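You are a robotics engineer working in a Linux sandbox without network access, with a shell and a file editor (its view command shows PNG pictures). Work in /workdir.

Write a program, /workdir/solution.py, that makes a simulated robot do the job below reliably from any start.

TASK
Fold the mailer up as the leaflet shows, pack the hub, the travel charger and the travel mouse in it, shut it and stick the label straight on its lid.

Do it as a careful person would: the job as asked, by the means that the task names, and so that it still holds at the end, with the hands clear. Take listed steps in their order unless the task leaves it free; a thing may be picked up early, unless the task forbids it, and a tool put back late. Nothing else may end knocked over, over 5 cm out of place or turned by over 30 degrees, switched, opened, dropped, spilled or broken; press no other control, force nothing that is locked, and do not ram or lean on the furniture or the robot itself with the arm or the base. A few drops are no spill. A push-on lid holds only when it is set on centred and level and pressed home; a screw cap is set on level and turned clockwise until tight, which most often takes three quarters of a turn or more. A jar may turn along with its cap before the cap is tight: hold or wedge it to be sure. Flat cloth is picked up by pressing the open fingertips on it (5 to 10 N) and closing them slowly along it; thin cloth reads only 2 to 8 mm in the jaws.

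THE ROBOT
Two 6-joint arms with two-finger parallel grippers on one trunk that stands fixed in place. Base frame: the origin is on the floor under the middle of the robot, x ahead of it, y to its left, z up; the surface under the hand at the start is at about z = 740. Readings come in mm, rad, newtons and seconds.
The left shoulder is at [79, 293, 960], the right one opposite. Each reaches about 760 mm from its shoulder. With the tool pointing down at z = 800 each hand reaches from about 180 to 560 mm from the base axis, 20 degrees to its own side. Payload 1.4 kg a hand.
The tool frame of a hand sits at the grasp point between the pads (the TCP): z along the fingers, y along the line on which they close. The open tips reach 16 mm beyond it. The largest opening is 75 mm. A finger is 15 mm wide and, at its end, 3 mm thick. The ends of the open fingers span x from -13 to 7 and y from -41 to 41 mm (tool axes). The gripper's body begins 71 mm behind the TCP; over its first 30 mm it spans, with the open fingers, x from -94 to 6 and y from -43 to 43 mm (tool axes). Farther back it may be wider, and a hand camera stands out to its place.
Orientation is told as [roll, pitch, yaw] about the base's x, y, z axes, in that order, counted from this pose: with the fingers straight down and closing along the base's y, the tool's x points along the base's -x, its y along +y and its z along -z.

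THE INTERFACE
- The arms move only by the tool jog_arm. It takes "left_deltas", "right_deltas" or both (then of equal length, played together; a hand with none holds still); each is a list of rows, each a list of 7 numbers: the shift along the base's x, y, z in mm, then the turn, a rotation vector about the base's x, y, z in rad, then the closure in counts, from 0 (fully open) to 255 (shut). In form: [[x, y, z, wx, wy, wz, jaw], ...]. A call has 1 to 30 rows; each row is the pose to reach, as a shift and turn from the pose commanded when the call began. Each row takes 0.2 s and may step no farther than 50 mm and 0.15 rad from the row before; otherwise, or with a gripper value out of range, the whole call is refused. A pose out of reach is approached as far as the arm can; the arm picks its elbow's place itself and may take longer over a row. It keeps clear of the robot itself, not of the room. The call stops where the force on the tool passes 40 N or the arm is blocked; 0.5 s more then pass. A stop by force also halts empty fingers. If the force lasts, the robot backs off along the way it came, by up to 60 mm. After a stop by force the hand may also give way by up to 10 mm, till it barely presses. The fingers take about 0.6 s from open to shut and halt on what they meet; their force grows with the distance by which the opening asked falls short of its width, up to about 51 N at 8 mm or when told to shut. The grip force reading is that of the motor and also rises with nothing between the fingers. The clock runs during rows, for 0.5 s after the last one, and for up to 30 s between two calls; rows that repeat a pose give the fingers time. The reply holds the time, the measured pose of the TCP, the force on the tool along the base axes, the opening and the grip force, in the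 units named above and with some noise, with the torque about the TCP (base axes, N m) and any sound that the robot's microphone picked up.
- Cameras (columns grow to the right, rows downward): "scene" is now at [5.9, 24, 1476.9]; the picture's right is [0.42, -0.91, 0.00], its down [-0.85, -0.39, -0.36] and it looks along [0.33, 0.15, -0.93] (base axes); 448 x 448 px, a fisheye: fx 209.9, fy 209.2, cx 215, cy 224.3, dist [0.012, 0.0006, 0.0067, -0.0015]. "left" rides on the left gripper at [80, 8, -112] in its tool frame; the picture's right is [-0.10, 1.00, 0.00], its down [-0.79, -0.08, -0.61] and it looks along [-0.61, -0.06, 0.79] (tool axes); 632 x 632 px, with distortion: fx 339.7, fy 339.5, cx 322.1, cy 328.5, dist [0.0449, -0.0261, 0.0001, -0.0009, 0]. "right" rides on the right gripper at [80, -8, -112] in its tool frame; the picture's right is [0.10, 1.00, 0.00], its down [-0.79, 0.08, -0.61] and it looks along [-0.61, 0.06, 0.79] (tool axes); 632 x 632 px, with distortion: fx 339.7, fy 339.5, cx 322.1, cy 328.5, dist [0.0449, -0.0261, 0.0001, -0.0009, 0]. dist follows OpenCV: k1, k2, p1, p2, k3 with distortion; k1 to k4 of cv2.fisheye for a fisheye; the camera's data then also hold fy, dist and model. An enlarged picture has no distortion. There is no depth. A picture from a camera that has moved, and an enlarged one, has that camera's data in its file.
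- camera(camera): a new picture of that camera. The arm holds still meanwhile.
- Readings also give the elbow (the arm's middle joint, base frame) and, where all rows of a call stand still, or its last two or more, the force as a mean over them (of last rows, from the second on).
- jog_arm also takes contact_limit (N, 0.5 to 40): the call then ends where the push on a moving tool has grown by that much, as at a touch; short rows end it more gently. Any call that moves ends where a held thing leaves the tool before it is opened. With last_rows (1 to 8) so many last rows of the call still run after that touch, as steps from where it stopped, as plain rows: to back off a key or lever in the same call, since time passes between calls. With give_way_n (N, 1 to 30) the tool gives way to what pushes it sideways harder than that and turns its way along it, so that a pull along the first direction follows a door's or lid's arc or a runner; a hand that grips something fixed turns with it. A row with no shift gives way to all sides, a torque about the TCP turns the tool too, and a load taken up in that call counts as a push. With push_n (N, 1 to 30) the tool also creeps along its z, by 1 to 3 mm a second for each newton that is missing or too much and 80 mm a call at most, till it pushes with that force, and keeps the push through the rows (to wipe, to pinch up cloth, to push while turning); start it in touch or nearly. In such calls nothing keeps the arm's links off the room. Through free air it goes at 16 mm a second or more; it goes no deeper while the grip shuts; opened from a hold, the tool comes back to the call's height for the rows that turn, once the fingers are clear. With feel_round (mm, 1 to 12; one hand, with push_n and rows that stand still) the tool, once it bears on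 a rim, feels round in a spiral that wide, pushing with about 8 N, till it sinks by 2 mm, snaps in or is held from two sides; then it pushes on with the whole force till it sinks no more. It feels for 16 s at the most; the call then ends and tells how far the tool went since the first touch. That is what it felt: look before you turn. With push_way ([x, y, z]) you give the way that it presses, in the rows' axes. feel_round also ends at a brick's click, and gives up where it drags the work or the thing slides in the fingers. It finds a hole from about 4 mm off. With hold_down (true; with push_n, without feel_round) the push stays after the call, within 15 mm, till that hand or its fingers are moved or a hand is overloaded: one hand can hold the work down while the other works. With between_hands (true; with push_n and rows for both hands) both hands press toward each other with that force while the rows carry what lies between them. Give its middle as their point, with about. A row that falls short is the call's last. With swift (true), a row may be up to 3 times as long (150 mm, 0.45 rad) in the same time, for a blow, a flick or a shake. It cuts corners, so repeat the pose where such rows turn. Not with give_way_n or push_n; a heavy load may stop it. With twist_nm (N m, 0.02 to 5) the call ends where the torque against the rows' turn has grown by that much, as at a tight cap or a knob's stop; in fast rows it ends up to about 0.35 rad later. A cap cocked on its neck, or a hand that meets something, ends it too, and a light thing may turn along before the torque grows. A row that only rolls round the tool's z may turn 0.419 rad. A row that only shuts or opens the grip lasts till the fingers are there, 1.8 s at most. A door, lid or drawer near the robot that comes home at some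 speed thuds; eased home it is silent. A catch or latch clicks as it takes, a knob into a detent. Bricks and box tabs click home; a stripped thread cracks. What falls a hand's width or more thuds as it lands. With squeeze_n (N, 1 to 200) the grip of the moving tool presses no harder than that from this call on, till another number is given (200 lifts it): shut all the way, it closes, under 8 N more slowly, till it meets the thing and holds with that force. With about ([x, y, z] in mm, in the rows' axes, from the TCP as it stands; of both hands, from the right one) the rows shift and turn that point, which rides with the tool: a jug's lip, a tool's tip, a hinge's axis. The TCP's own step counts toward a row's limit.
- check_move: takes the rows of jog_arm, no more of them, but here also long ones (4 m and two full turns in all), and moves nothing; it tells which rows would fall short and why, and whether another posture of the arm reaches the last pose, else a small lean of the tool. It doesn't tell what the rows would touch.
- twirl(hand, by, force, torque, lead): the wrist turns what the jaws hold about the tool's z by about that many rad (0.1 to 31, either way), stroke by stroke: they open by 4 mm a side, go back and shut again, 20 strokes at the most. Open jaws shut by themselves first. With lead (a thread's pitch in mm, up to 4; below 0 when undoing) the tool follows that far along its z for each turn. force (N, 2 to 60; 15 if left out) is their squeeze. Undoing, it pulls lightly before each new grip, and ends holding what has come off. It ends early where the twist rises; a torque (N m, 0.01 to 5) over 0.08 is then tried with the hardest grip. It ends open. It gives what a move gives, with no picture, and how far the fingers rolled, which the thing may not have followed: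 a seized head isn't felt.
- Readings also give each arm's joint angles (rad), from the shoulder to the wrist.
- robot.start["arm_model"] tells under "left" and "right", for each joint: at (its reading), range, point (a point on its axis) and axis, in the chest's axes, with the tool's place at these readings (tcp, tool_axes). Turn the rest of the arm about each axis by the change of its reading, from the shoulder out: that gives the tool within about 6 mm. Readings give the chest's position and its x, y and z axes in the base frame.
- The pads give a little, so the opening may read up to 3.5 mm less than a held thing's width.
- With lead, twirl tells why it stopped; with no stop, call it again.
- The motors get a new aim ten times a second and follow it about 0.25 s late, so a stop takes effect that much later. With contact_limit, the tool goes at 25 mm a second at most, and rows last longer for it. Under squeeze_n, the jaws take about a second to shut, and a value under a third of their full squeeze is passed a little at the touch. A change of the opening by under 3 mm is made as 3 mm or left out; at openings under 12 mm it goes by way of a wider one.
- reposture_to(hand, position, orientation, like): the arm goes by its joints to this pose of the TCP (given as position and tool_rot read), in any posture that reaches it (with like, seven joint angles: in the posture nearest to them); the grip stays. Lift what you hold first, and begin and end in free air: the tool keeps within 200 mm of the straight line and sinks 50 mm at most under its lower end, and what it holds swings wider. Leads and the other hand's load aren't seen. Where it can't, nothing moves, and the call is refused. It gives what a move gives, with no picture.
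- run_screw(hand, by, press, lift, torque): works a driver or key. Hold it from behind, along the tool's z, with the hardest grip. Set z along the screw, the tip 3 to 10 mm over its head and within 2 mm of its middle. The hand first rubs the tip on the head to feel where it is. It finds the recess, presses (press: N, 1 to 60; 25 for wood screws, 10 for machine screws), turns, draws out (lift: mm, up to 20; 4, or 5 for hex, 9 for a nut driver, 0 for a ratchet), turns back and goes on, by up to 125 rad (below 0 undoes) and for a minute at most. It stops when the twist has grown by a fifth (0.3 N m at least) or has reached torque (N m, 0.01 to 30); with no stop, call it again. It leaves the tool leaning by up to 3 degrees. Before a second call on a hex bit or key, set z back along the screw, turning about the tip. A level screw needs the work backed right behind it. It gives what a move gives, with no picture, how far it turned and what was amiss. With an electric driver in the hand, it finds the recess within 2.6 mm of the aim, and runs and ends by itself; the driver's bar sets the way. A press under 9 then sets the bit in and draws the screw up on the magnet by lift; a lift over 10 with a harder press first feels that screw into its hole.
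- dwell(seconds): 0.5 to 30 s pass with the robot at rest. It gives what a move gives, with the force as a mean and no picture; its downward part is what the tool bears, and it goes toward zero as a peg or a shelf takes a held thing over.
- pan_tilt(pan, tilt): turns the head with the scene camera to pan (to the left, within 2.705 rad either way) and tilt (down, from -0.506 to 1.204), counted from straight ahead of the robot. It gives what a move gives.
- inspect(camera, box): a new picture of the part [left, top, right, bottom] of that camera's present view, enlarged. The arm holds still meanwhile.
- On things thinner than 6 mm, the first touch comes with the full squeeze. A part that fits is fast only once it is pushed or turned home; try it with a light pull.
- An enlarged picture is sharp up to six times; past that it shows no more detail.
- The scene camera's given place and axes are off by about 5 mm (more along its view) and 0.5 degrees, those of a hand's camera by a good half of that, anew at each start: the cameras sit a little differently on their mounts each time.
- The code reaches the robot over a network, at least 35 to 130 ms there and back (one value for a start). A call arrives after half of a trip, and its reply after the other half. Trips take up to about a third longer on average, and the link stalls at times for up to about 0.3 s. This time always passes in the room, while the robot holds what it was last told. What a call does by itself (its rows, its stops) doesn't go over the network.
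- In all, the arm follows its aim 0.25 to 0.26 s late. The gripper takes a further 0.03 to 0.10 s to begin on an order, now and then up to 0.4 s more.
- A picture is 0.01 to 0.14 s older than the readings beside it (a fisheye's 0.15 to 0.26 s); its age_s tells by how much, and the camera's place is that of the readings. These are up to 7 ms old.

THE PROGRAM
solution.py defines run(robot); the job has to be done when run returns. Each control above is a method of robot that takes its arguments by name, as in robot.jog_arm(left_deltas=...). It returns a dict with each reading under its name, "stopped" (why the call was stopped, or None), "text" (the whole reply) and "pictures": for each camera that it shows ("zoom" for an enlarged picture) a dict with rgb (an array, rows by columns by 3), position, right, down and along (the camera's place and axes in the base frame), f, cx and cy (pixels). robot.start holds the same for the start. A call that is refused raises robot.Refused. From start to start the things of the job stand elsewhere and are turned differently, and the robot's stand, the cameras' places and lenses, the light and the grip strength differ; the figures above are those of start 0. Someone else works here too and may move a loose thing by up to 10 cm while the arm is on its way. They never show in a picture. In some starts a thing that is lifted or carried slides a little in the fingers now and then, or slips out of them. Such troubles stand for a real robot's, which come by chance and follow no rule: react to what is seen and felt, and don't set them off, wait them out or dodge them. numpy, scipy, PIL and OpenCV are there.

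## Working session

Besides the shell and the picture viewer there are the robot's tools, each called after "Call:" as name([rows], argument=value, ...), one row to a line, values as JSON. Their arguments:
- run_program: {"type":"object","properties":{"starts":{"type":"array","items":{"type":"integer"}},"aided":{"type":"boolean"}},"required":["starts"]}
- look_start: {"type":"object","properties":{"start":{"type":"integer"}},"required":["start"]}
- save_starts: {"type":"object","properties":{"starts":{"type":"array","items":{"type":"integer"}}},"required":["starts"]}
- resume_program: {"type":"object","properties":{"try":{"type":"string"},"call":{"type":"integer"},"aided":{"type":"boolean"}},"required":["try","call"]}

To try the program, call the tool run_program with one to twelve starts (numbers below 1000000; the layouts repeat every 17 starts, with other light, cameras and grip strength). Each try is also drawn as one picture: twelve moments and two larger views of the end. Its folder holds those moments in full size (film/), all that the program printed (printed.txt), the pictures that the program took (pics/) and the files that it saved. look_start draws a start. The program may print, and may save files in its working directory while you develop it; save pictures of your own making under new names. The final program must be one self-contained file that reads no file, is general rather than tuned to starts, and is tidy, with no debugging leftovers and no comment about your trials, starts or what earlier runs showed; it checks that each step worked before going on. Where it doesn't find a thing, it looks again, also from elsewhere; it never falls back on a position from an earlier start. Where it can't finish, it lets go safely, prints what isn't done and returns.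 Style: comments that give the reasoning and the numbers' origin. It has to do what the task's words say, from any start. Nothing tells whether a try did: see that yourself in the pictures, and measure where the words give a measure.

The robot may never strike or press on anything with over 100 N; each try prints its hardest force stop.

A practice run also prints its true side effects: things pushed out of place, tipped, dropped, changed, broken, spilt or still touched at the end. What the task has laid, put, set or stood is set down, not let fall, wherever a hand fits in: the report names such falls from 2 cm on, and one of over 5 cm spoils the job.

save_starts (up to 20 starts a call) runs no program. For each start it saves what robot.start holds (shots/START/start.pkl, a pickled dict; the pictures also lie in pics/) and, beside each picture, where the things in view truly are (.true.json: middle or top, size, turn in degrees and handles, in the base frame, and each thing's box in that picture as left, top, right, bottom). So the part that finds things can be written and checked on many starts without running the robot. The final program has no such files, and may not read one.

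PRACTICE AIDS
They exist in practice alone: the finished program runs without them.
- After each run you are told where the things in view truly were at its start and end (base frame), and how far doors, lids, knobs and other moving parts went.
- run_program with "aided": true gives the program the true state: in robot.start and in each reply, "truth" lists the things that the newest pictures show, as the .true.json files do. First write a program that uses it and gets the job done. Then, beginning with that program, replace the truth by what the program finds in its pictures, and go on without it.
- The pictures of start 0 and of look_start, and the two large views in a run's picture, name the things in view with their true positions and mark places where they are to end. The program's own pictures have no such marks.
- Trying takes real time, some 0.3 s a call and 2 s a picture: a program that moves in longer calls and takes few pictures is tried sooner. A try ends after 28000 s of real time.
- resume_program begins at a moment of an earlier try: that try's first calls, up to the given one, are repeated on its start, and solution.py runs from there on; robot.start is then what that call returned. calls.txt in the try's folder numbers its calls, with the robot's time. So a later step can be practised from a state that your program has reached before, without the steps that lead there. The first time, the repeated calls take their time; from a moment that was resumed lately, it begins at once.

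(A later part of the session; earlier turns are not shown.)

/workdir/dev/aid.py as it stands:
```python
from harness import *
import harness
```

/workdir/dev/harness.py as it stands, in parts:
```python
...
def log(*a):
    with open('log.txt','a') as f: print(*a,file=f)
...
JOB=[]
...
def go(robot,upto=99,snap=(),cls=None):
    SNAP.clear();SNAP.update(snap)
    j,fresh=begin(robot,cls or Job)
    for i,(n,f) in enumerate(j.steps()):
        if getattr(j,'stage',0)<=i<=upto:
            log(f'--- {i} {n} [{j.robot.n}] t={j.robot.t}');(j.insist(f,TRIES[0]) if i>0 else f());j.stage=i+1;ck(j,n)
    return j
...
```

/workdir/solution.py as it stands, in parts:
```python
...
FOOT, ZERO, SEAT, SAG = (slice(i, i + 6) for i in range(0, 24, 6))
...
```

```bash
cd /workdir && ls runs/139_start205 && cat runs/139_start205/printed.txt; wc -l runs/139_start205/calls.txt; head -c 600 runs/139_start205/calls.txt; echo; grep -n -i "reach\|short" runs/139_start205/calls.txt | cut -c1-260 | head -40; cat src/g_shut.py
```

```text
calls.txt
film
film.png
pics
printed.txt
solution.py
Trying again, as a move ended early (out of reach).
Trying again, as a move ended early (out of reach).
Trying again, as a move ended early (out of reach).
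Stopped, as a move ended early (out of reach). Not done: the lid's flaps, shutting the lid, the label.
781 runs/139_start205/calls.txt
1 0.8 s reposture_to
2 1.6 s reposture_to
3 4.5 s jog_arm
4 5.7 s pan_tilt
5 6.8 s dwell
6 6.9 s camera
7 7.0 s inspect
8 7.3 s inspect
9 11.1 s jog_arm
10 11.2 s camera
11 14.6 s jog_arm
12 14.7 s camera
13 17.7 s jog_arm
14 17.8 s camera
15 21.2 s jog_arm
16 21.4 s camera
17 24.5 s jog_arm
18 24.6 s camera
19 28.0 s jog_arm
20 28.1 s camera
21 31.9 s jog_arm
22 32.0 s camera
23 35.8 s jog_arm
24 35.9 s camera
25 39.6 s jog_arm
26 39.7 s inspect
27 44.2 s jog_arm
28 44.3 s camera
29 47.9 s jog_arm
30 48.0 s camera
31 51.0 s jog_arm
32 51.1 s camera
33 54.5 s jog_arm
34 54.6 s camera
35 57.8 s
# ---------------------------------------------------------------- the lid

TUCK_REST = 64.0                    # the tuck flap is left this springy: pressing on the front wall, it holds the lid
PRESSING = mirrored(LEFT, 70, 35, 105)      # axes of the left hand when it presses on the shut lid


def on_lid(panel, point, lid=0.0, fold=0.0):
    """Where a point of the lid, or of a flap folded on it, is when the tray stands."""
    return folded(panel, point, {panel: fold, "back": 90, "lid": lid})


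def square_to(tilt, force):
    """A force on the outer face of a panel that leans forward from upright by a tilt."""
    return -force * np.array([cos(tilt), 0, sin(tilt)])


class Shutter(Folder):
    """Steps 6 and 7 of the leaflet."""

    def crease_tuck(self, arm):
        """Turn the tuck flap forward in the jaws. The wrist gives only 82 degrees, so the lid is tilted back too."""
        side, lid = arm.side, self.folds.get("lid", 6) - 2

        def grip(tilt, lid, short=0.0):
            return self.spot(on_lid("tuck", [243 + short, side * 58, CARD / 2], lid, tilt - lid),
                             about([0, 1, 0], -tilt) @ mirrored(side, 90, 14, 90))
        self.move(arm, [grip(lid, lid, 55), grip(lid, lid)], 170, opening=60)
        self.move(arm, [grip(lid, lid)] * 4, 80, opening=[30, 0, 0, 0])
        trace(self, "gripped", arm)
        self.expect(self.has_card(arm), "the tuck flap isn't in the jaws")
        self.move(arm, [grip(*angles) for angles in [(30, 0), (55, -8), (72, -20), (82, -35)]], 130)
        self.rest(5)
        trace(self, "tuck", arm)
        self.move(arm, [grip(66, -18), *[grip(60, -5)] * 3, grip(60, -5, 45)], 170, opening=[0, 0, 30, 30, 30])
        self.folds = {**self.folds, "tuck": TUCK_REST, "lid": -8}
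        trace(self, "free")

    def fold_wing(self, arm):
        """Turn a wing in the jaws, which spares the limp lid any push; then bend it far over with the outer finger."""
        side, lid = arm.side, self.folds.get("lid", 6) - 2

        def grip(angle, reach=26.0, opening=0.0, short=0.0):
            # The lid gives way backward by a degree for each 14 that the wing turns.
            turned, tilt = -10 if opening else 90 - angle, lid - angle / 14
            return self.spot(on_lid(("wing", side), [178, side * (WING_Y + reach), CARD / 2], tilt, angle),
                             about([0, 1, 0], -tilt) @ mirrored(side, turned, 49, turned),
                             (0, side * opening / 2, short))
        if self.folds.get(("wing", side), 0) < 35:
            self.move(arm, [grip(0, short=60), grip(0)], 170, opening=60)
            self.settle(arm)
            self.move(arm, [grip(0)] * 4, 80, opening=[30, 0, 0, 0])
            trace(self, "gripped", arm)
            self.expect(self.has_card(arm), "the wing isn't in the jaws")
            self.move(arm, [grip(angle) for angle in (25, 50, 75, 100)], 170)
            self.folds = {**self.folds, ("wing", side): 55}
            # The finger gets clear of the wing first; else it sticks where it gripped, with too short a lever.
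            self.move(arm, [grip(85, 26, 26), grip(50, 30, 26)], 70, opening=26)
        else:
            self.move(arm, [grip(50, 37, 26, 60)], 170, opening=26)
        angles = np.array([50, 75, 100, 115, 130, 148])
        pushes = np.c_[-cos(angles), -side * sin(angles), 0 * angles] * np.c_[np.interp(angles, [50, 100], [0, 2.8])]
        self.move(arm, [grip(angle, 37, 26) for angle in angles], 60, self.in_room(pushes), 26)
        self.rest(8)
        trace(self, "wing", arm)
        self.move(arm, [grip(110, 37, 26), grip(70, 37, 26), grip(70, 37, 26, 45)], 150)
        self.folds = {**self.folds, ("wing", side): 85}
        trace(self, "free")

    def fold_flaps(self, goal):
        """Fold what isn't yet bent far enough: a wing under 85 degrees would come down on the side wall's rim."""
        for side in SIDES * 2:
            arm, holder = self.arms[side], self.arms[-side]
            wing, tuck = self.folds.get(("wing", side), 0) < 85, side == RIGHT and self.folds.get("tuck", 0) < 18
            if wing or tuck:
                self.grip_front(holder, goal)
                if wing:
                    self.fold_wing(arm)
                if tuck:
                    self.crease_tuck(arm)
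                self.let_go(arm, 30, (0, side * 35, 5))
                self.let_go(holder)
                self.survey("lid", "tuck", ("wing", side))

    def clear_front(self):
        """Within 6 mm of the front wall the charger would stop the tuck flap; if so, a fingertip drags it back."""
        arm, top = self.arms[RIGHT], CARD + GOODS_HEIGHT
        for _ in range(3):
            points = carry(self.box, grid(np.arange(-52, 26), np.arange(-62, -23), top))
            picture = self.look(points)
            light = np.percentile(picture.sample(picture.logs()[..., 2], points), 88, axis=1)
            trace(self, "note", "charger", picture, np.sum(light > np.median(light) - 0.25))
            # The wall hides the 14 mm behind it from the head, so of the white top's 64 mm at least 56 are to show.
            if np.sum(light > np.median(light) - 0.25) >= 56:
                return
            self.stand_by(arm)
            way = [(-25, -160, 60), (-20, -38, 55), (-14, -38, 12), (-14, -38, 2), (4, -38, 2), (0, -38, 12)]
            steps = [((x, y, top + z), hand(0, 28)) for x, y, z in way]
            self.stroke(arm, steps[:3], 120)
            self.settle(arm)
            self.stroke(arm, steps[3:], 30, [(0, 0, -4), (2, 0, -4), (0, 0, 0)])
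            trace(self, "pushed", arm)
            self.stroke(arm, steps[1::-1], 120)
            self.stand_by(arm)
            self.survey("lid")

    def tuck_in(self):
        """Lower the lid with one finger on it and one on the tuck flap, while the other hand backs the box."""
        arm, backer = self.arms[RIGHT], self.arms[LEFT]
        axes, behind, ajar = hand(90, 16, 90), mirrored(LEFT, 0, 58, 98), self.folds["lid"] - 2
        way_in = [((85, 190, 90), behind), ((85, 20, 35), behind), ((66, -5, 25), behind)]

        def astride(lid, tuck, above=0.0):
            # With the tips 31 mm down each side of the square corner, the jaws are open by 43.
            return on_lid("tuck", [254.5, 0, 0], lid, tuck) + above * UP, max(lid - 40, 3) + above / 3, 43

        def lower(*angles):
            # The flap takes 1 N for each 9 degrees past its rest. A free lid holds the hand back by 3 mm at most.
            pushes = [square_to(lid + tuck, (tuck - TUCK_REST) / 9) + square_to(lid, 1.8) for lid, tuck in angles]
            self.lead(arm, FORWARD, axes, [astride(*pair) for pair in angles], 60, pushes)
            trace(self, "led", arm, backer)
            return self.lag(arm) @ FORWARD < 9
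        self.stroke(backer, way_in, 170)
        steps = [((-20, -140, 220), 12, 43), astride(ajar, TUCK_REST, 28), astride(ajar, TUCK_REST, 12)]
        self.lead(arm, FORWARD, axes, steps, 170)
        self.settle(arm, backer)
        trace(self, "above")
        # By 48 degrees the wings have passed the rims.
        passed = lower((ajar + 3, 80), *((lid, 88) for lid in (5, 20, 35) if lid > ajar + 8), (48, 92))
        if passed:
            self.move(backer, [backer.aim], push=self.in_room(2.5 * FORWARD))
            # The flap's edge passes inside the front wall only while the flap is bent beyond 104 degrees.
            lower((54, 102), (57, 113), (63, 113), (72, 108))
            # The hand rolls about its front fingertip, so that the other one presses the lid home.
            for x, z, lean, back, down in [(-54, 64, 20, 1.5, 6), (-60, 64, 8, 0, 7), (-64, 63, -5, 0, 12)]:
                self.lead(arm, FORWARD, axes, [((x, 0, z), lean, 43)], 50, (back, 0, -down))
                trace(self, "rolled", arm, backer)
            self.rest(9)
            trace(self, "home", *self.arms.values())
            self.folds = {**self.folds, "tuck": 90, "lid": 90}
        else:
            steps = [astride(25, 85), astride(ajar + 10, TUCK_REST, 12), astride(ajar + 5, TUCK_REST, 28)]
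            self.lead(arm, FORWARD, axes, steps, 100)
            self.folds = {**self.folds, ("wing", LEFT): 80, ("wing", RIGHT): 80}
        self.move(backer, [backer.tip, *(self.spot(*step) for step in way_in[1::-1])], 150)
        self.unhold(arm)
        self.let_go(arm, 43)
        self.stand_by(backer)
        trace(self, "free")
        self.expect(passed, "a wing catches on a side wall")

    def dab(self, point, force, height):
        """Press once on a point of the lid, coming down from a height over it."""
        steps = [(point + z * UP, PRESSING) for z in (height, 0, 0, height)]
        self.stroke(self.arms[LEFT], steps, 100, np.outer([0, 0, -force, 0], UP))

    def shut(self, goal):
        if self.folds["lid"] < 45:
            self.fold_flaps(goal)
            self.clear_front()
        if self.folds["lid"] < 75:
            self.tuck_in()
        else:                           # the flap is in but has stuck on its way; it slips on when pressed in turns
            self.stand_by(self.arms[LEFT])
            for y in (45, -45, 0) * 2:
                self.dab(on_lid("lid", [212, y, 0], self.folds["lid"] + 3), 12, 30)
            self.let_go(self.arms[LEFT], 0, (0, 50, 30))
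            self.folds = {**self.folds, "lid": 90}
        self.survey()
        # From the head a half open lid has the same outline as a shut one, so a hand looks from the side.
        arm = self.arms[LEFT]
        self.park(self.arms[RIGHT])
        self.travel({arm: (self.spot((0, 200, 130), mirrored(LEFT, 90, 25, 90)), FULL_OPENING)})
        picture, brown = self.view_box(arm)
        self.folds = fit_mailer(picture, brown, self.place, self.folds, ["lid"])[1]
        trace(self, "shut", picture, self.folds["lid"])
        self.expect(self.folds["lid"] > 86, "the lid doesn't stay shut")

    def view_box(self, arm):
        """A picture from a hand that has come to rest, and where it shows card."""
        self.rest()
        picture = self.look_from(arm)
        return picture, brownness(picture, table_colour(picture, placed(self.place, rectangle(-90, 90, -200, 150))))
```

View /workdir/runs/139_start205/film.png

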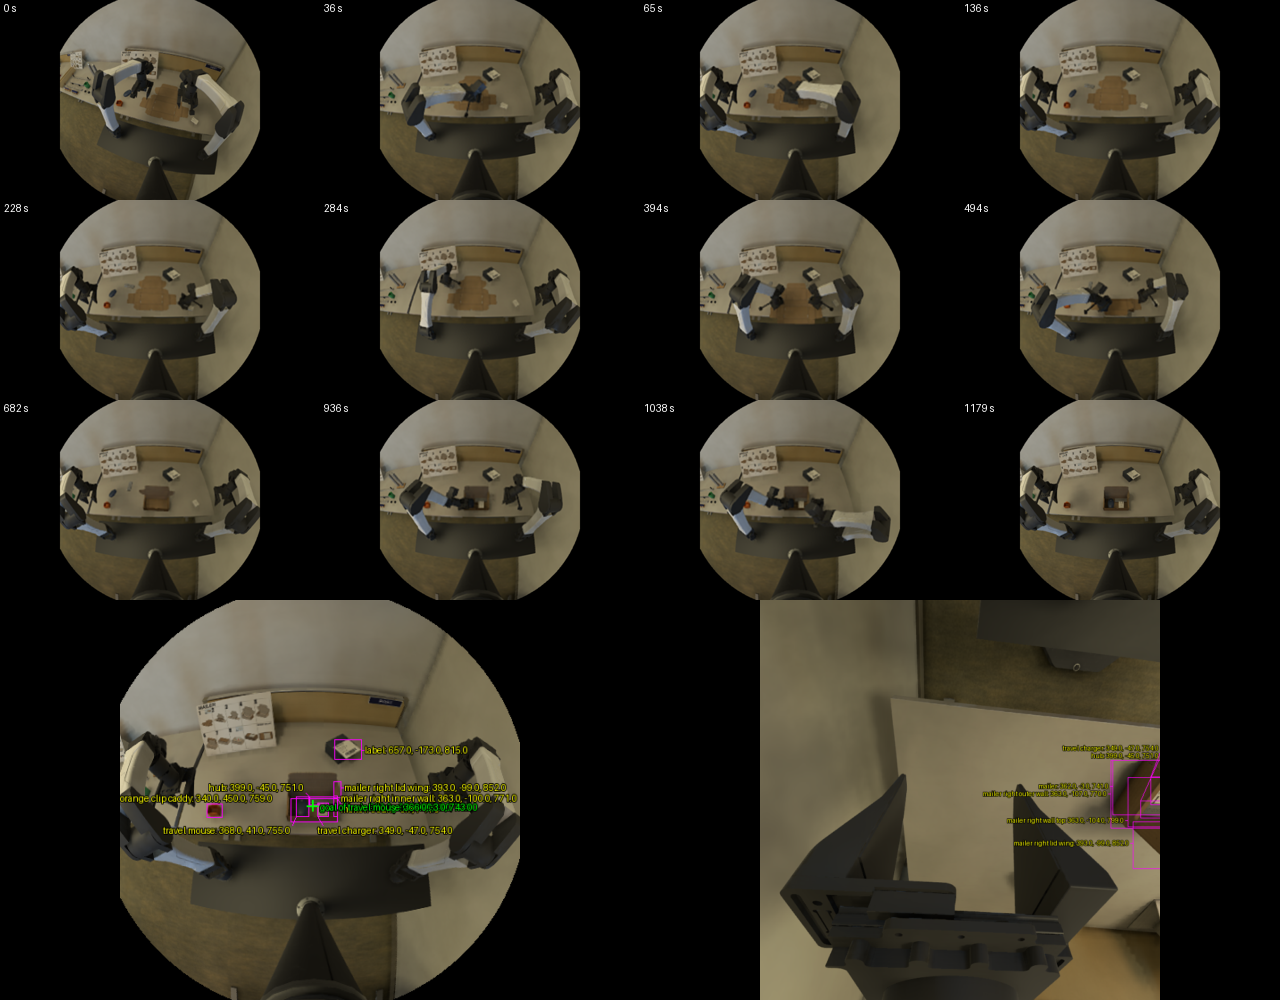

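```bash
cd /workdir && cat > dev/stub_reach.py <<'EOF'
import sys;sys.path.insert(0,'/workdir/dev')
from aid import *
import traceback
class J(Job):
    def note(s,reply):
        r=super().note(reply)
        if 'out of reach' in reply['text']:
            log('     at',[f'{x.name}:{x.lineno}' for x in traceback.extract_stack()[-6:-2]],*[f'{a.name[0]} q {np.round(100*a.joints)} goal {np.round(100*a.goal)} trim {a.trim}' for a in s.arms.values() if a.name+' hand out' in reply['text']])
        return r
TRIES[0]=2
@safe
def run(robot):
    try: go(robot,upto=10,cls=J)
    finally:
        for a in JOB[0].arms.values(): log(a.name,'zero',np.round(100*a.errors[ZERO],1),'low',np.round(100*a.low),'high',np.round(100*a.high))
        log(JOB[0].stations)
EOF
cp dev/stub_reach.py solution.py; cat src/i_job.py
```

```text
# ---------------------------------------------------------------- the job

# Where the mailer lies for each part of the work.
Stations = namedtuple("Stations", "opening walls first_side second_side rest")


class Job(Labeller):
    """The steps in their order."""

    def __init__(self, robot):
        super().__init__(robot)
        self.stations = None
        self.prise_side = None          # the hand that opens the blank
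        self.wall_side = None           # the hand that raises the front and back walls
        self.first = None               # the side wall that is folded first

    def look_round(self):
        self.gauge()
        trace(self, "gauged")
        self.measure_edge()
        self.chart()

    def plan(self):
        """Choose a place for each step, and the hands that work in it. Returns the points that the hands pass."""
        # Each step is planned with the grip by which the mailer is then taken to the next one's place.
        def walls(side, first):
            return lambda job: (job.raise_walls(side), job.grip_back(job.arms[-first], job.place))

        def first_side(first):
            return lambda job: (job.first_side(first, job.place), job.grip_front(job.arms[first], job.place))

        def second_side(job):
            job.second_side(-self.first, job.place)
            job.grip_front(job.arms[RIGHT], job.place)

        def lid(job):
            job.fold_flaps(job.place)
            job.tuck_in()
        brink = np.array([(max(self.edge + FLOOR_X - OVERHANG, NEAREST), y, 0) for y in range(-150, 131, 10)])
        ways = {side: self.station(lambda job: job.prise(side), OUTLINE, self.place, brink) for side in (RIGHT, LEFT)}
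        # Under the plate, each mm more of lever that a hand can get counts much.
        self.prise_side = min(ways, key=lambda side: ways[side].cost - 40 * self.lever(self.arms[-side])[0])
        choices = [ways[self.prise_side]]
        ways = {(side, first): self.station(walls(side, first), OUTLINE, choices[0].place)
                for side in SIDES for first in SIDES}
        sides = {first: min((RIGHT, LEFT), key=lambda side: ways[side, first].cost) for first in SIDES}
        then = {first: self.station(first_side(first), WALLS_SHAPE, ways[sides[first], first].place) for first in SIDES}
        self.first = min(SIDES, key=lambda first: ways[sides[first], first].cost + then[first].cost)
        self.wall_side = sides[self.first]
        choices += [ways[self.wall_side, self.first], then[self.first]]
        for step in (second_side, lid):
            choices.append(self.station(step, BOX_SHAPE, choices[-1].place))
        trace(self, "note", self.wall_side, self.first, *((np.round(c.cost), c.place) for c in choices))
        self.expect(all(choice.cost < np.inf for choice in choices), "there is no room to fold the mailer")
        self.stations = Stations(*(choice.place for choice in choices))
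        return np.vstack([choice.points for choice in choices])

    def make_room(self):
        """Put aside the goods that lie where the hands or the mailer will pass."""
        points, needed = self.plan(), np.zeros_like(patch(OUTLINE))
        needed[cells(points[points[:, 2] < TABLE_Z + GOODS_HEIGHT + 15])] = 1
        flat = [self.place, *self.route(self.place, self.stations.opening), self.stations.walls]
        for way, shape in ((flat, OUTLINE), (self.stations[1:], WALLS_SHAPE)):
            for start, goal in zip(way, way[1:]):
                for place in np.linspace(start, start + shift(start, goal), 8):
                    needed |= patch(placed(place, shape))
        for name in GOODS[::-1]:
            self.set_aside(name, cv2.dilate(needed, disc(16)))
        self.park(*self.arms.values())
        self.find_blank()

    def open_blank(self):
        """Give the back crease a first bend, so that pressing on one half of the blank lifts the other."""
        self.slide(self.stations.opening, [6, 12, 3])
        self.prise(self.prise_side)
        self.park(*self.arms.values())
        self.locate()

    def stand_walls(self):
        if "front" not in self.folds:
            self.slide(self.stations.walls, [8, 10, 3])
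        self.raise_walls(self.wall_side)

    def bring_to_rest(self):
        """Move the tray to where it is packed and shut, while it is still light."""
        if np.any(abs(shift(self.place, self.stations.rest)) > [12, 20, 5]):
            self.grip_front(self.arms[RIGHT], self.stations.rest)
            self.let_go(self.arms[RIGHT])

    def steps(self):
        return [
            ("finding the things", self.look_round),
            ("making room", self.make_room),
            ("opening the blank", self.open_blank),
            ("the front and back walls", self.stand_walls),
            ("the first side wall", lambda: self.first_side(self.first, self.stations.first_side)),
            ("the second side wall", lambda: self.second_side(-self.first, self.stations.second_side)),
            ("moving the tray", self.bring_to_rest),
            *((f"packing the {name}", lambda name=name: self.pack(name)) for name in GOODS),
            ("the lid's flaps", lambda: self.fold_flaps(self.stations.rest)),
            ("shutting the lid", lambda: self.shut(self.stations.rest)),
            ("the label", self.stick_label)]


def run(robot):
    job = Job(robot)
    steps = job.steps()
    for done, (_, step) in enumerate(steps):
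        try:
            job.insist(step)
        except (Stuck, robot.Refused) as trouble:
            with suppress(Stuck, robot.Refused):
                job.withdraw()
            print(f"Stopped, as {trouble}. Not done: {', '.join(name for name, _ in steps[done:])}.")
            return
    print("The mailer is folded, packed, shut and labelled.")
```

Call:
run_program(starts=[205], aided=true)

```text
start 205: the program ran to its end; ended at 923 s after 583 calls; force stops 0; side effects: kit box front is still touched; picture: runs/140_start205/film.png
truly, at the start (base frame, mm): mailer middle [419.0, 37.0, 741.0], turned -91.0 degrees; hub middle [558.0, 264.0, 748.0], turned -106.0 degrees; mailer inside top [423.0, 37.0, 743.0], turned -91.0 degrees; travel charger middle [346.0, -249.0, 751.0], turned -26.0 degrees; travel mouse middle [473.0, 427.0, 752.0], turned -119.0 degrees; label middle [657.0, -173.0, 815.0], turned -52.0 degrees; mailer left front ear middle [337.0, 163.0, 741.0], turned to -0.0 degrees (shut 90.0, open 0.0); mailer left wall top middle [421.0, 201.0, 741.0], turned to 0.0 degrees (shut 90.0, open 0.0); mailer left inner wall middle [422.0, 232.0, 741.0], turned to 0.0 degrees (shut 90.0, open 0.0); mailer left outer wall middle [421.0, 169.0, 741.0], turned to -0.0 degrees (shut 90.0, open 0.0); mailer right front ear middle [333.0, -86.0, 741.0], turned to -0.0 degrees (shut 90.0, open 0.0); mailer right outer wall middle [417.0, -95.0, 741.0], turned to -0.0 degrees (shut 90.0, open 0.0); mailer right wall top middle [416.0, -127.0, 741.0], turned to 0.0 degrees (shut 90.0, open 0.0); mailer right inner wall middle [416.0, -158.0, 741.0], turned to 0.0 degrees (shut 90.0, open 0.0); mailer front wall middle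 [334.0, 38.0, 741.0], turned to 0.0 degrees (shut 90.0, open 0.0); mailer left back ear middle [504.0, 161.0, 741.0], turned to 0.0 degrees (shut 90.0, open 0.0)
truly, at the end (base frame, mm): mailer middle [362.0, 4.0, 741.0], turned -89.0 degrees; hub middle [400.0, -36.0, 752.0], turned 91.0 degrees; mailer inside top [366.0, 4.0, 743.0], turned -89.0 degrees; travel charger middle [350.0, -39.0, 754.0], turned -90.0 degrees; travel mouse middle [369.0, 48.0, 755.0], turned -88.0 degrees; label middle [657.0, -173.0, 815.0], turned -52.0 degrees; mailer left wall top middle [360.0, 104.0, 799.0], turned to 81.9 degrees (shut 90.0, open 0.0); mailer left inner wall middle [360.0, 101.0, 771.0], turned to 97.3 degrees (shut 90.0, open 0.0); mailer left outer wall middle [360.0, 108.0, 770.0], turned to 89.6 degrees (shut 90.0, open 0.0); mailer front wall middle [305.0, 3.0, 770.0], turned to 89.8 degrees (shut 90.0, open 0.0); mailer tuck flap middle [403.0, 5.0, 932.0], turned to 0.5 degrees (shut 90.0, open 0.0); mailer right lid wing middle [402.0, -104.0, 853.0], turned to 36.8 degrees (shut 90.0, open 0.0); mailer left lid wing middle [390.0, 98.0, 852.0], turned to 87.4 degrees (shut 90.0, open 0.0); mailer lid middle [413.0, 5.0, 853.0], turned to 6.7 degrees (shut 90.0, open 0.0); mailer right wall top middle [364.0, -96.0, 799.0], turned to 86.8 degrees (shut 90.0, open 0.0); mailer back wall middle [419.0, 5.0, 770.0], turned to 89.8 degrees (shut 90.0, open 0.0)
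truly, parts that move: mailer left front ear turns from 90 (shut) to 0 (open) degrees: -0 at the start, -35.6 to 157.8 on the way, 89.5 at the end; mailer left wall top turns from 90 (shut) to 0 (open) degrees: 0 at the start, -0.1 to 99.3 on the way, 81.9 at the end; mailer left inner wall turns from 90 (shut) to 0 (open) degrees: 0 at the start, 0 to 108 on the way, 97.3 at the end; mailer left outer wall turns from 90 (shut) to 0 (open) degrees: -0 at the start, -0.1 to 90.5 on the way, 89.6 at the end; mailer right front ear turns from 90 (shut) to 0 (open) degrees: -0 at the start, -16.2 to 149.2 on the way, 89.5 at the end; mailer right outer wall turns from 90 (shut) to 0 (open) degrees: -0 at the start, -0.1 to 90.5 on the way, 89.5 at the end; mailer right wall top turns from 90 (shut) to 0 (open) degrees: 0 at the start, -0.2 to 99.2 on the way, 86.8 at the end; mailer right inner wall turns from 90 (shut) to 0 (open) degrees: 0 at the start, 0 to 108.4 on the way, 92.5 at the end
Trying again, as a move ended early (out of reach).
```

```bash
cd /workdir && cp old/solution_ctx20a.py solution.py; sed -n '/--- 10/,$p' runs/140_start205/log.txt | cut -c1-330 | head -70; tail -4 runs/140_start205/log.txt | cut -c1-400
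```

```text
--- 10 the lid's flaps [475] t=753.9
[481] survey [381.5 -11.5  -3.6] err[ 1.9 -0.6 -0.2] 0.74 lid:9 | box 384,-7,741 h-3 B=89 F=90 LFe=90 RBe=90 RFe=90 Ri=98 Ro=90 Rt=81 Rw=-1 lid=5
[485] survey [363.   -2.5  -1.2] err[ 2.3 -0.7  0.2] 0.69 lid:17 | box 365,2,742 h-1 B=90 F=89 Lt=81 RBe=90 RFe=90 Ri=98 Ro=90 Rt=81 Rw=-1 lid=5
[488] survey [355.5   1.   -0.2] err[ 2.8 -0.3  0.2] 0.71 lid:18 | box 357,5,741 h0 B=90 F=89 Lt=81 Lw=-1 RBe=90 RFe=90 Ri=98 Ro=90 Rt=81 Rw=-1
[488] front gripped: box 357,5,741 h0 B=90 F=89 Lt=81 Lw=-1 RBe=90 RFe=90 Ri=98 Ro=90 Rt=81 Rw=-1 | r off [ 7.1  1.1 -1.4] F [-2 -3  9] g2.5
[491] gripped: box 357,5,741 h0 B~91 F=89 LBe=90 Lo=90 Lt=81 RBe=90 RFe=90 Ri=98 Ro=90 Rt=81 | l off [ 0.2  0.1 -1.4] F [-2  0  1] g2.2
[495] wing: box 357,6,741 h0 B~89 F=89 Lt=81 Lw=148 RBe=90 RFe=90 Ri=98 Ro=90 Rt=81 lid=1 | l off [ 1.6  1.9 -0.5] F [-2  3  0] g25.9
[496] free: box 357,6,742 h0 B~89 F=89 LFe=90 Li=98 Lt=81 Lw=88 RBe=90 RFe=90 Ri=98 Ro=90 Rt=81
[501] survey [355.5   3.    0.2] err[ 2.8 -0.3  0.6] 0.75 lid:22 tuck:11 Lwing:90 | box 357,7,741 h0 F~89 LFe=90 Li=98 Lo=90 Lt=81 Lw=88 RFe=90 Ri=98 Ro=90 Rt=81 Rw=-1
[507] survey [354.5   3.5   0.8] err[ 1.8 -0.8  0.2] 0.71 lid:26 | box 357,8,741 h1 B=89 F=90 LBe=90 LFe=90 Li=98 Lo=90 Lt=81 Lw=87 Rt=81 Rw=-1
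[507] front gripped: box 357,8,741 h1 B=89 F=90 LBe=90 LFe=90 Li=98 Lo=90 Lt=81 Lw=87 Rt=81 Rw=-1 | l off [-1.   2.4 -0.6] F [-1  2 14] g2.5
[511] gripped: box 360,9,741 h2 B~89 F=90 LBe=90 LFe=90 Li=98 Lo=90 Lt=81 Lw=87 Ro=90 Rt=81 | r off [0.6 4.2 3.9] F [-1 -1  5] g2.2
[515] wing: box 360,9,741 h1 B~90 F=90 LBe=90 LFe=90 Li=98 Lo=90 Lt=81 Rt=87 Rw=49 lid=10 | r off [4.1 4.3 2.5] F [-1 -2  0] g25.9
   # 516 right hand out of reach, approached as far as the arm can: row 4 (row 4: the arm would meet the robot's body; short by 21.0 mm and 0.0 rad)
     at ['<lambda>:100', 'fold_flaps:77', 'fold_wing:65', 'move:273'] r q [107.  15. 257. -35. 257.  87.] goal [114.   8. 256. -16. 262. 100.] trim [-0.  -0.3 -2.7]
[517] free: box 360,9,741 h1 B~90 F=90 LBe=90 LFe=90 Li=98 Lo=90 Lt=81 RFe=90 Ri=92 Rt=87 Rw=49
   # 518 right hand out of reach, approached as far as the arm can: row 1 (row 1: the arm would meet the robot's body; short by 12.0 mm and 0.07 rad)
     at ['<lambda>:100', 'fold_flaps:79', 'crease_tuck:27', 'move:273'] r q [107.  15. 257. -35. 257.  87.] goal [ 82.  11. 196.  56. 165. -79.] trim [-0.  -0.3 -2.7]
   # 520 right hand out of reach, approached as far as the arm can: row 1 (row 1: the arm would meet the robot's body; short by 13.0 mm and 0.07 rad)
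     at ['<lambda>:100', 'fold_flaps:79', 'crease_tuck:27', 'move:273'] r q [107.  15. 257. -34. 257.  87.] goal [ 82.  11. 196.  56. 165. -79.] trim [-0.  -0.3 -2.7]
   # 522 right hand out of reach, approached as far as the arm can: row 1 (row 1: the arm would meet the robot's body; short by 13.0 mm and 0.07 rad)
     at ['<lambda>:100', 'fold_flaps:79', 'crease_tuck:27', 'move:273'] r q [107.  15. 257. -34. 257.  87.] goal [ 82.  11. 196.  56. 165. -79.] trim [-0.  -0.3 -2.7]
   # 524 right hand out of reach, approached as far as the arm can: row 1 (row 1: the arm would meet the robot's body; short by 13.0 mm and 0.07 rad)
     at ['<lambda>:100', 'fold_flaps:79', 'crease_tuck:27', 'move:273'] r q [107.  15. 257. -34. 257.  87.] goal [ 82.  11. 196.  56. 165. -79.] trim [-0.  -0.3 -2.7]
   # 526 right hand out of reach, approached as far as the arm can: row 1 (row 1: the arm would meet the robot's body; short by 13.0 mm and 0.07 rad)
     at ['<lambda>:100', 'fold_flaps:79', 'crease_tuck:27', 'move:273'] r q [107.  15. 257. -34. 257.  87.] goal [ 82.  11. 196.  56. 165. -79.] trim [-0.  -0.3 -2.7]
   # 528 right hand out of reach, approached as far as the arm can: row 1 (row 1: the arm would meet the robot's body; short by 13.0 mm and 0.07 rad)
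     at ['<lambda>:100', 'fold_flaps:79', 'crease_tuck:27', 'move:273'] r q [107.  15. 257. -34. 257.  87.] goal [ 82.  11. 196.  56. 165. -79.] trim [-0.  -0.3 -2.7]
   # 530 right hand out of reach, approached as far as the arm can: row 1 (row 1: the arm would meet the robot's body; short by 13.0 mm and 0.07 rad)
     at ['<lambda>:100', 'fold_flaps:79', 'crease_tuck:27', 'move:273'] r q [107.  15. 257. -34. 257.  87.] goal [ 82.  11. 196.  56. 165. -79.] trim [-0.  -0.3 -2.7]
   # 532 right hand out of reach, approached as far as the arm can: row 1 (row 1: the arm would meet the robot's body; short by 13.0 mm and 0.07 rad)
     at ['<lambda>:100', 'fold_flaps:79', 'crease_tuck:27', 'move:273'] r q [107.  15. 257. -34. 257.  87.] goal [ 82.  11. 196.  56. 165. -79.] trim [-0.  -0.3 -2.7]
   # 534 right hand out of reach, approached as far as the arm can: row 1 (row 1: the arm would meet the robot's body; short by 13.0 mm and 0.07 rad)
     at ['<lambda>:100', 'fold_flaps:79', 'crease_tuck:27', 'move:273'] r q [107.  15. 257. -34. 257.  87.] goal [ 82.  11. 196.  56. 165. -79.] trim [-0.  -0.3 -2.7]
   # 536 right hand out of reach, approached as far as the arm can: row 1 (row 1: the arm would meet the robot's body; short by 12.0 mm and 0.07 rad)
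     at ['<lambda>:100', 'fold_flaps:79', 'crease_tuck:27', 'move:273'] r q [107.  15. 257. -34. 257.  87.] goal [ 82.  11. 196.  56. 165. -79.] trim [-0.  -0.3 -2.7]
   # 538 right hand out of reach, approached as far as the arm can: row 1 (row 1: the arm would meet the robot's body; short by 13.0 mm and 0.07 rad)
     at ['<lambda>:100', 'fold_flaps:79', 'crease_tuck:27', 'move:273'] r q [107.  15. 257. -34. 257.  87.] goal [ 82.  11. 196.  56. 165. -79.] trim [-0.  -0.3 -2.7]
   # 540 right hand out of reach, approached as far as the arm can: row 1 (row 1: the arm would meet the robot's body; short by 13.0 mm and 0.07 rad)
     at ['<lambda>:100', 'fold_flaps:79', 'crease_tuck:27', 'move:273'] r q [107.  15. 257. -34. 257.  87.] goal [ 82.  11. 196.  56. 165. -79.] trim [-0.  -0.3 -2.7]
   # 542 right hand out of reach, approached as far as the arm can: row 1 (row 1: the arm would meet the robot's body; short by 13.0 mm and 0.07 rad)
     at ['<lambda>:100', 'fold_flaps:79', 'crease_tuck:27', 'move:273'] r q [107.  15. 257. -34. 257.  87.] goal [ 82.  11. 196.  56. 165. -79.] trim [-0.  -0.3 -2.7]
   # 544 right hand out of reach, approached as far as the arm can: row 1 (row 1: the arm would meet the robot's body; short by 13.0 mm and 0.07 rad)
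     at ['<lambda>:100', 'fold_flaps:79', 'crease_tuck:27', 'move:273'] r q [107.  15. 257. -34. 257.  87.] goal [ 82.  11. 196.  56. 165. -79.] trim [-0.  -0.3 -2.7]
   # 546 right hand out of reach, approached as far as the arm can: row 1 (row 1: the arm would meet the robot's body; short by 13.0 mm and 0.07 rad)
     at ['<lambda>:100', 'fold_flaps:79', 'crease_tuck:27', 'move:273'] r q [107.  15. 257. -34. 257.  87.] goal [ 82.  11. 196.  56. 165. -79.] trim [-0.  -0.3 -2.7]
   # 548 right hand out of reach, approached as far as the arm can: row 1 (row 1: the arm would meet the robot's body; short by 13.0 mm and 0.07 rad)
     at ['<lambda>:100', 'fold_flaps:79', 'crease_tuck:27', 'move:273'] r q [107.  15. 257. -34. 257.  87.] goal [ 82.  11. 196.  56. 165. -79.] trim [-0.  -0.3 -2.7]
   # 550 right hand out of reach, approached as far as the arm can: row 1 (row 1: the arm would meet the robot's body; short by 13.0 mm and 0.07 rad)
     at ['<lambda>:100', 'fold_flaps:79', 'crease_tuck:27', 'move:273'] r q [107.  15. 257. -34. 257.  87.] goal [ 82.  11. 196.  56. 165. -79.] trim [-0.  -0.3 -2.7]
   # 552 right hand out of reach, approached as far as the arm can: row 1 (row 1: the arm would meet the robot's body; short by 14.0 mm and 0.07 rad)
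     at ['<lambda>:100', 'fold_flaps:79', 'crease_tuck:27', 'move:273'] r q [107.  15. 257. -34. 257.  87.] goal [ 82.  11. 196.  56. 165. -79.] trim [-0.  -0.3 -2.7]
   # 554 right hand out of reach, approached as far as the arm can: row 1 (row 1: the arm would meet the robot's body; short by 13.0 mm and 0.07 rad)
     at ['<lambda>:100', 'fold_flaps:79', 'crease_tuck:27', 'move:273'] r q [107.  15. 257. -34. 257.  87.] goal [ 82.  11. 196.  56. 165. -79.] trim [-0.  -0.3 -2.7]
   # 556 right hand out of reach, approached as far as the arm can: row 1 (row 1: the arm would meet the robot's body; short by 13.0 mm and 0.07 rad)
     at ['<lambda>:100', 'fold_flaps:79', 'crease_tuck:27', 'move:273'] r q [107.  15. 257. -34. 257.  87.] goal [ 82.  11. 196.  56. 165. -79.] trim [-0.  -0.3 -2.7]
[560] trouble a move ended early (out of reach): box 360,9,741 h1 B~90 F=90 LBe=90 LFe=90 Li=98 Lo=90 Lt=81 RFe=90 Ri=92 Rt=87 Rw=49 | l off [0.4 0.2 0.2] F [1 0 9] g2.5 | r off [-0.2  0.4  0.2] F [ 0 -1  0] g29.2
   # 564 right hand out of reach, approached as far as the arm can: row 1 (row 1: the arm would meet the robot's body; short by 17.0 mm and 0.0 rad)
     at ['go:149', 'insist:137', 'withdraw:125', 'move:273'] r q [107.  17. 258. -37. 257.  87.] goal [125.   5. 252.   9. 267. 118.] trim [-0.  -0.3 -2.7]
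   # 566 right hand out of reach, approached as far as the arm can: row 1 (row 1: the arm would meet the robot's body; short by 35.0 mm and 0.0 rad)
     at ['go:149', 'insist:137', 'withdraw:125', 'move:273'] r q [107.  17. 258. -37. 257.  87.] goal [125.   5. 252.   9. 267. 118.] trim [-0.  -0.3 -2.7]
[570] survey [359.5   2.5   2.4] err[ 1.8 -0.7 -0.2] 0.77 lid:26 | box 362,7,741 h3 B~90 F~90 LBe=90 LFe=90 Li=97 Lo=90 Lt=82 Lw=87 RFe=90 Rt=87 Rw=37
[575] survey [359.5   3.    3. ] err[ 1.8 -0.2  0.4] 0.73 lid:28 | box 362,7,741 h3 B=90 F=90 LBe=90 LFe=90 Li=97 Lo=90 Lt=82 Lw=87 RFe=90 lid=7
[578] survey [359.5   0.5   1. ] err[1.8 0.3 0.4] 0.73 lid:28 | box 362,4,741 h1 B=90 F=90 LBe=90 LFe=90 Li=97 Lo=90 Lt=82 Lw=87 RFe=90 lid=7
[578] front gripped: box 362,4,741 h1 B=90 F=90 LBe=90 LFe=90 Li=97 Lo=90 Lt=82 Lw=87 RFe=90 lid=7 | l off [ 1.2 -0.2 -1.6] F [-2  2 14] g2.5
[580] gripped: box 362,4,741 h1 B~90 F=90 LBe=90 LFe=90 Li=97 Lo=90 Lt=82 Lw=87 Rw=37 lid=7 | r off [-3.9 -1.1 -1.5] F [0 0 0] g0.0
left zero [ 0.3  0.5  0.6  5.9 -0.8  2.4] low [-256. -152.   40. -152.    5. -204.] high [300. 204. 303. 152. 309. 204.]
right zero [-0.1 -1.   1.2  2.5  3.7 -4.7] low [-256. -152.   40. -152.    5. -204.] high [300. 204. 303. 152. 309. 204.]
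Stations(opening=array([284.5, -10. ,   0. ]), walls=array([355.,   0.,   0.]), first_side=array([355.,   0.,   0.]), second_side=array([355.,   0.,   0.]), rest=array([355.,   0.,   0.]))
EXC Stuck("the tuck flap isn't in the jaws") [('sol', 13), ('har', 149), ('e_m', 140), ('i_j', 100), ('g_s', 79), ('g_s', 30), ('e_m', 219)]
EXC Stuck("the tuck flap isn't in the jaws") [('sol', 13), ('har', 149), ('e_m', 140), ('i_j', 100), ('g_s', 79), ('g_s', 30), ('e_m', 219)]
[583] exc: box 362,4,741 h1 B~90 F=90 LBe=90 LFe=90 Li=97 Lo=90 Lt=82 Lw=87 Rw=37 lid=7
[583] exc: box 362,4,741 h1 B~90 F=90 LBe=90 LFe=90 Li=97 Lo=90 Lt=82 Lw=87 Rw=37 lid=7 | l off [ 1.  -0.5 -1.6] F [-1  2 13] g2.5 | r off [-3.9 -1.1 -1.5] F [0 0 0] g0.0
[array([-58.4,  60.2,  41.4]), array([ -4.1, -59.1, 173.3])]
```

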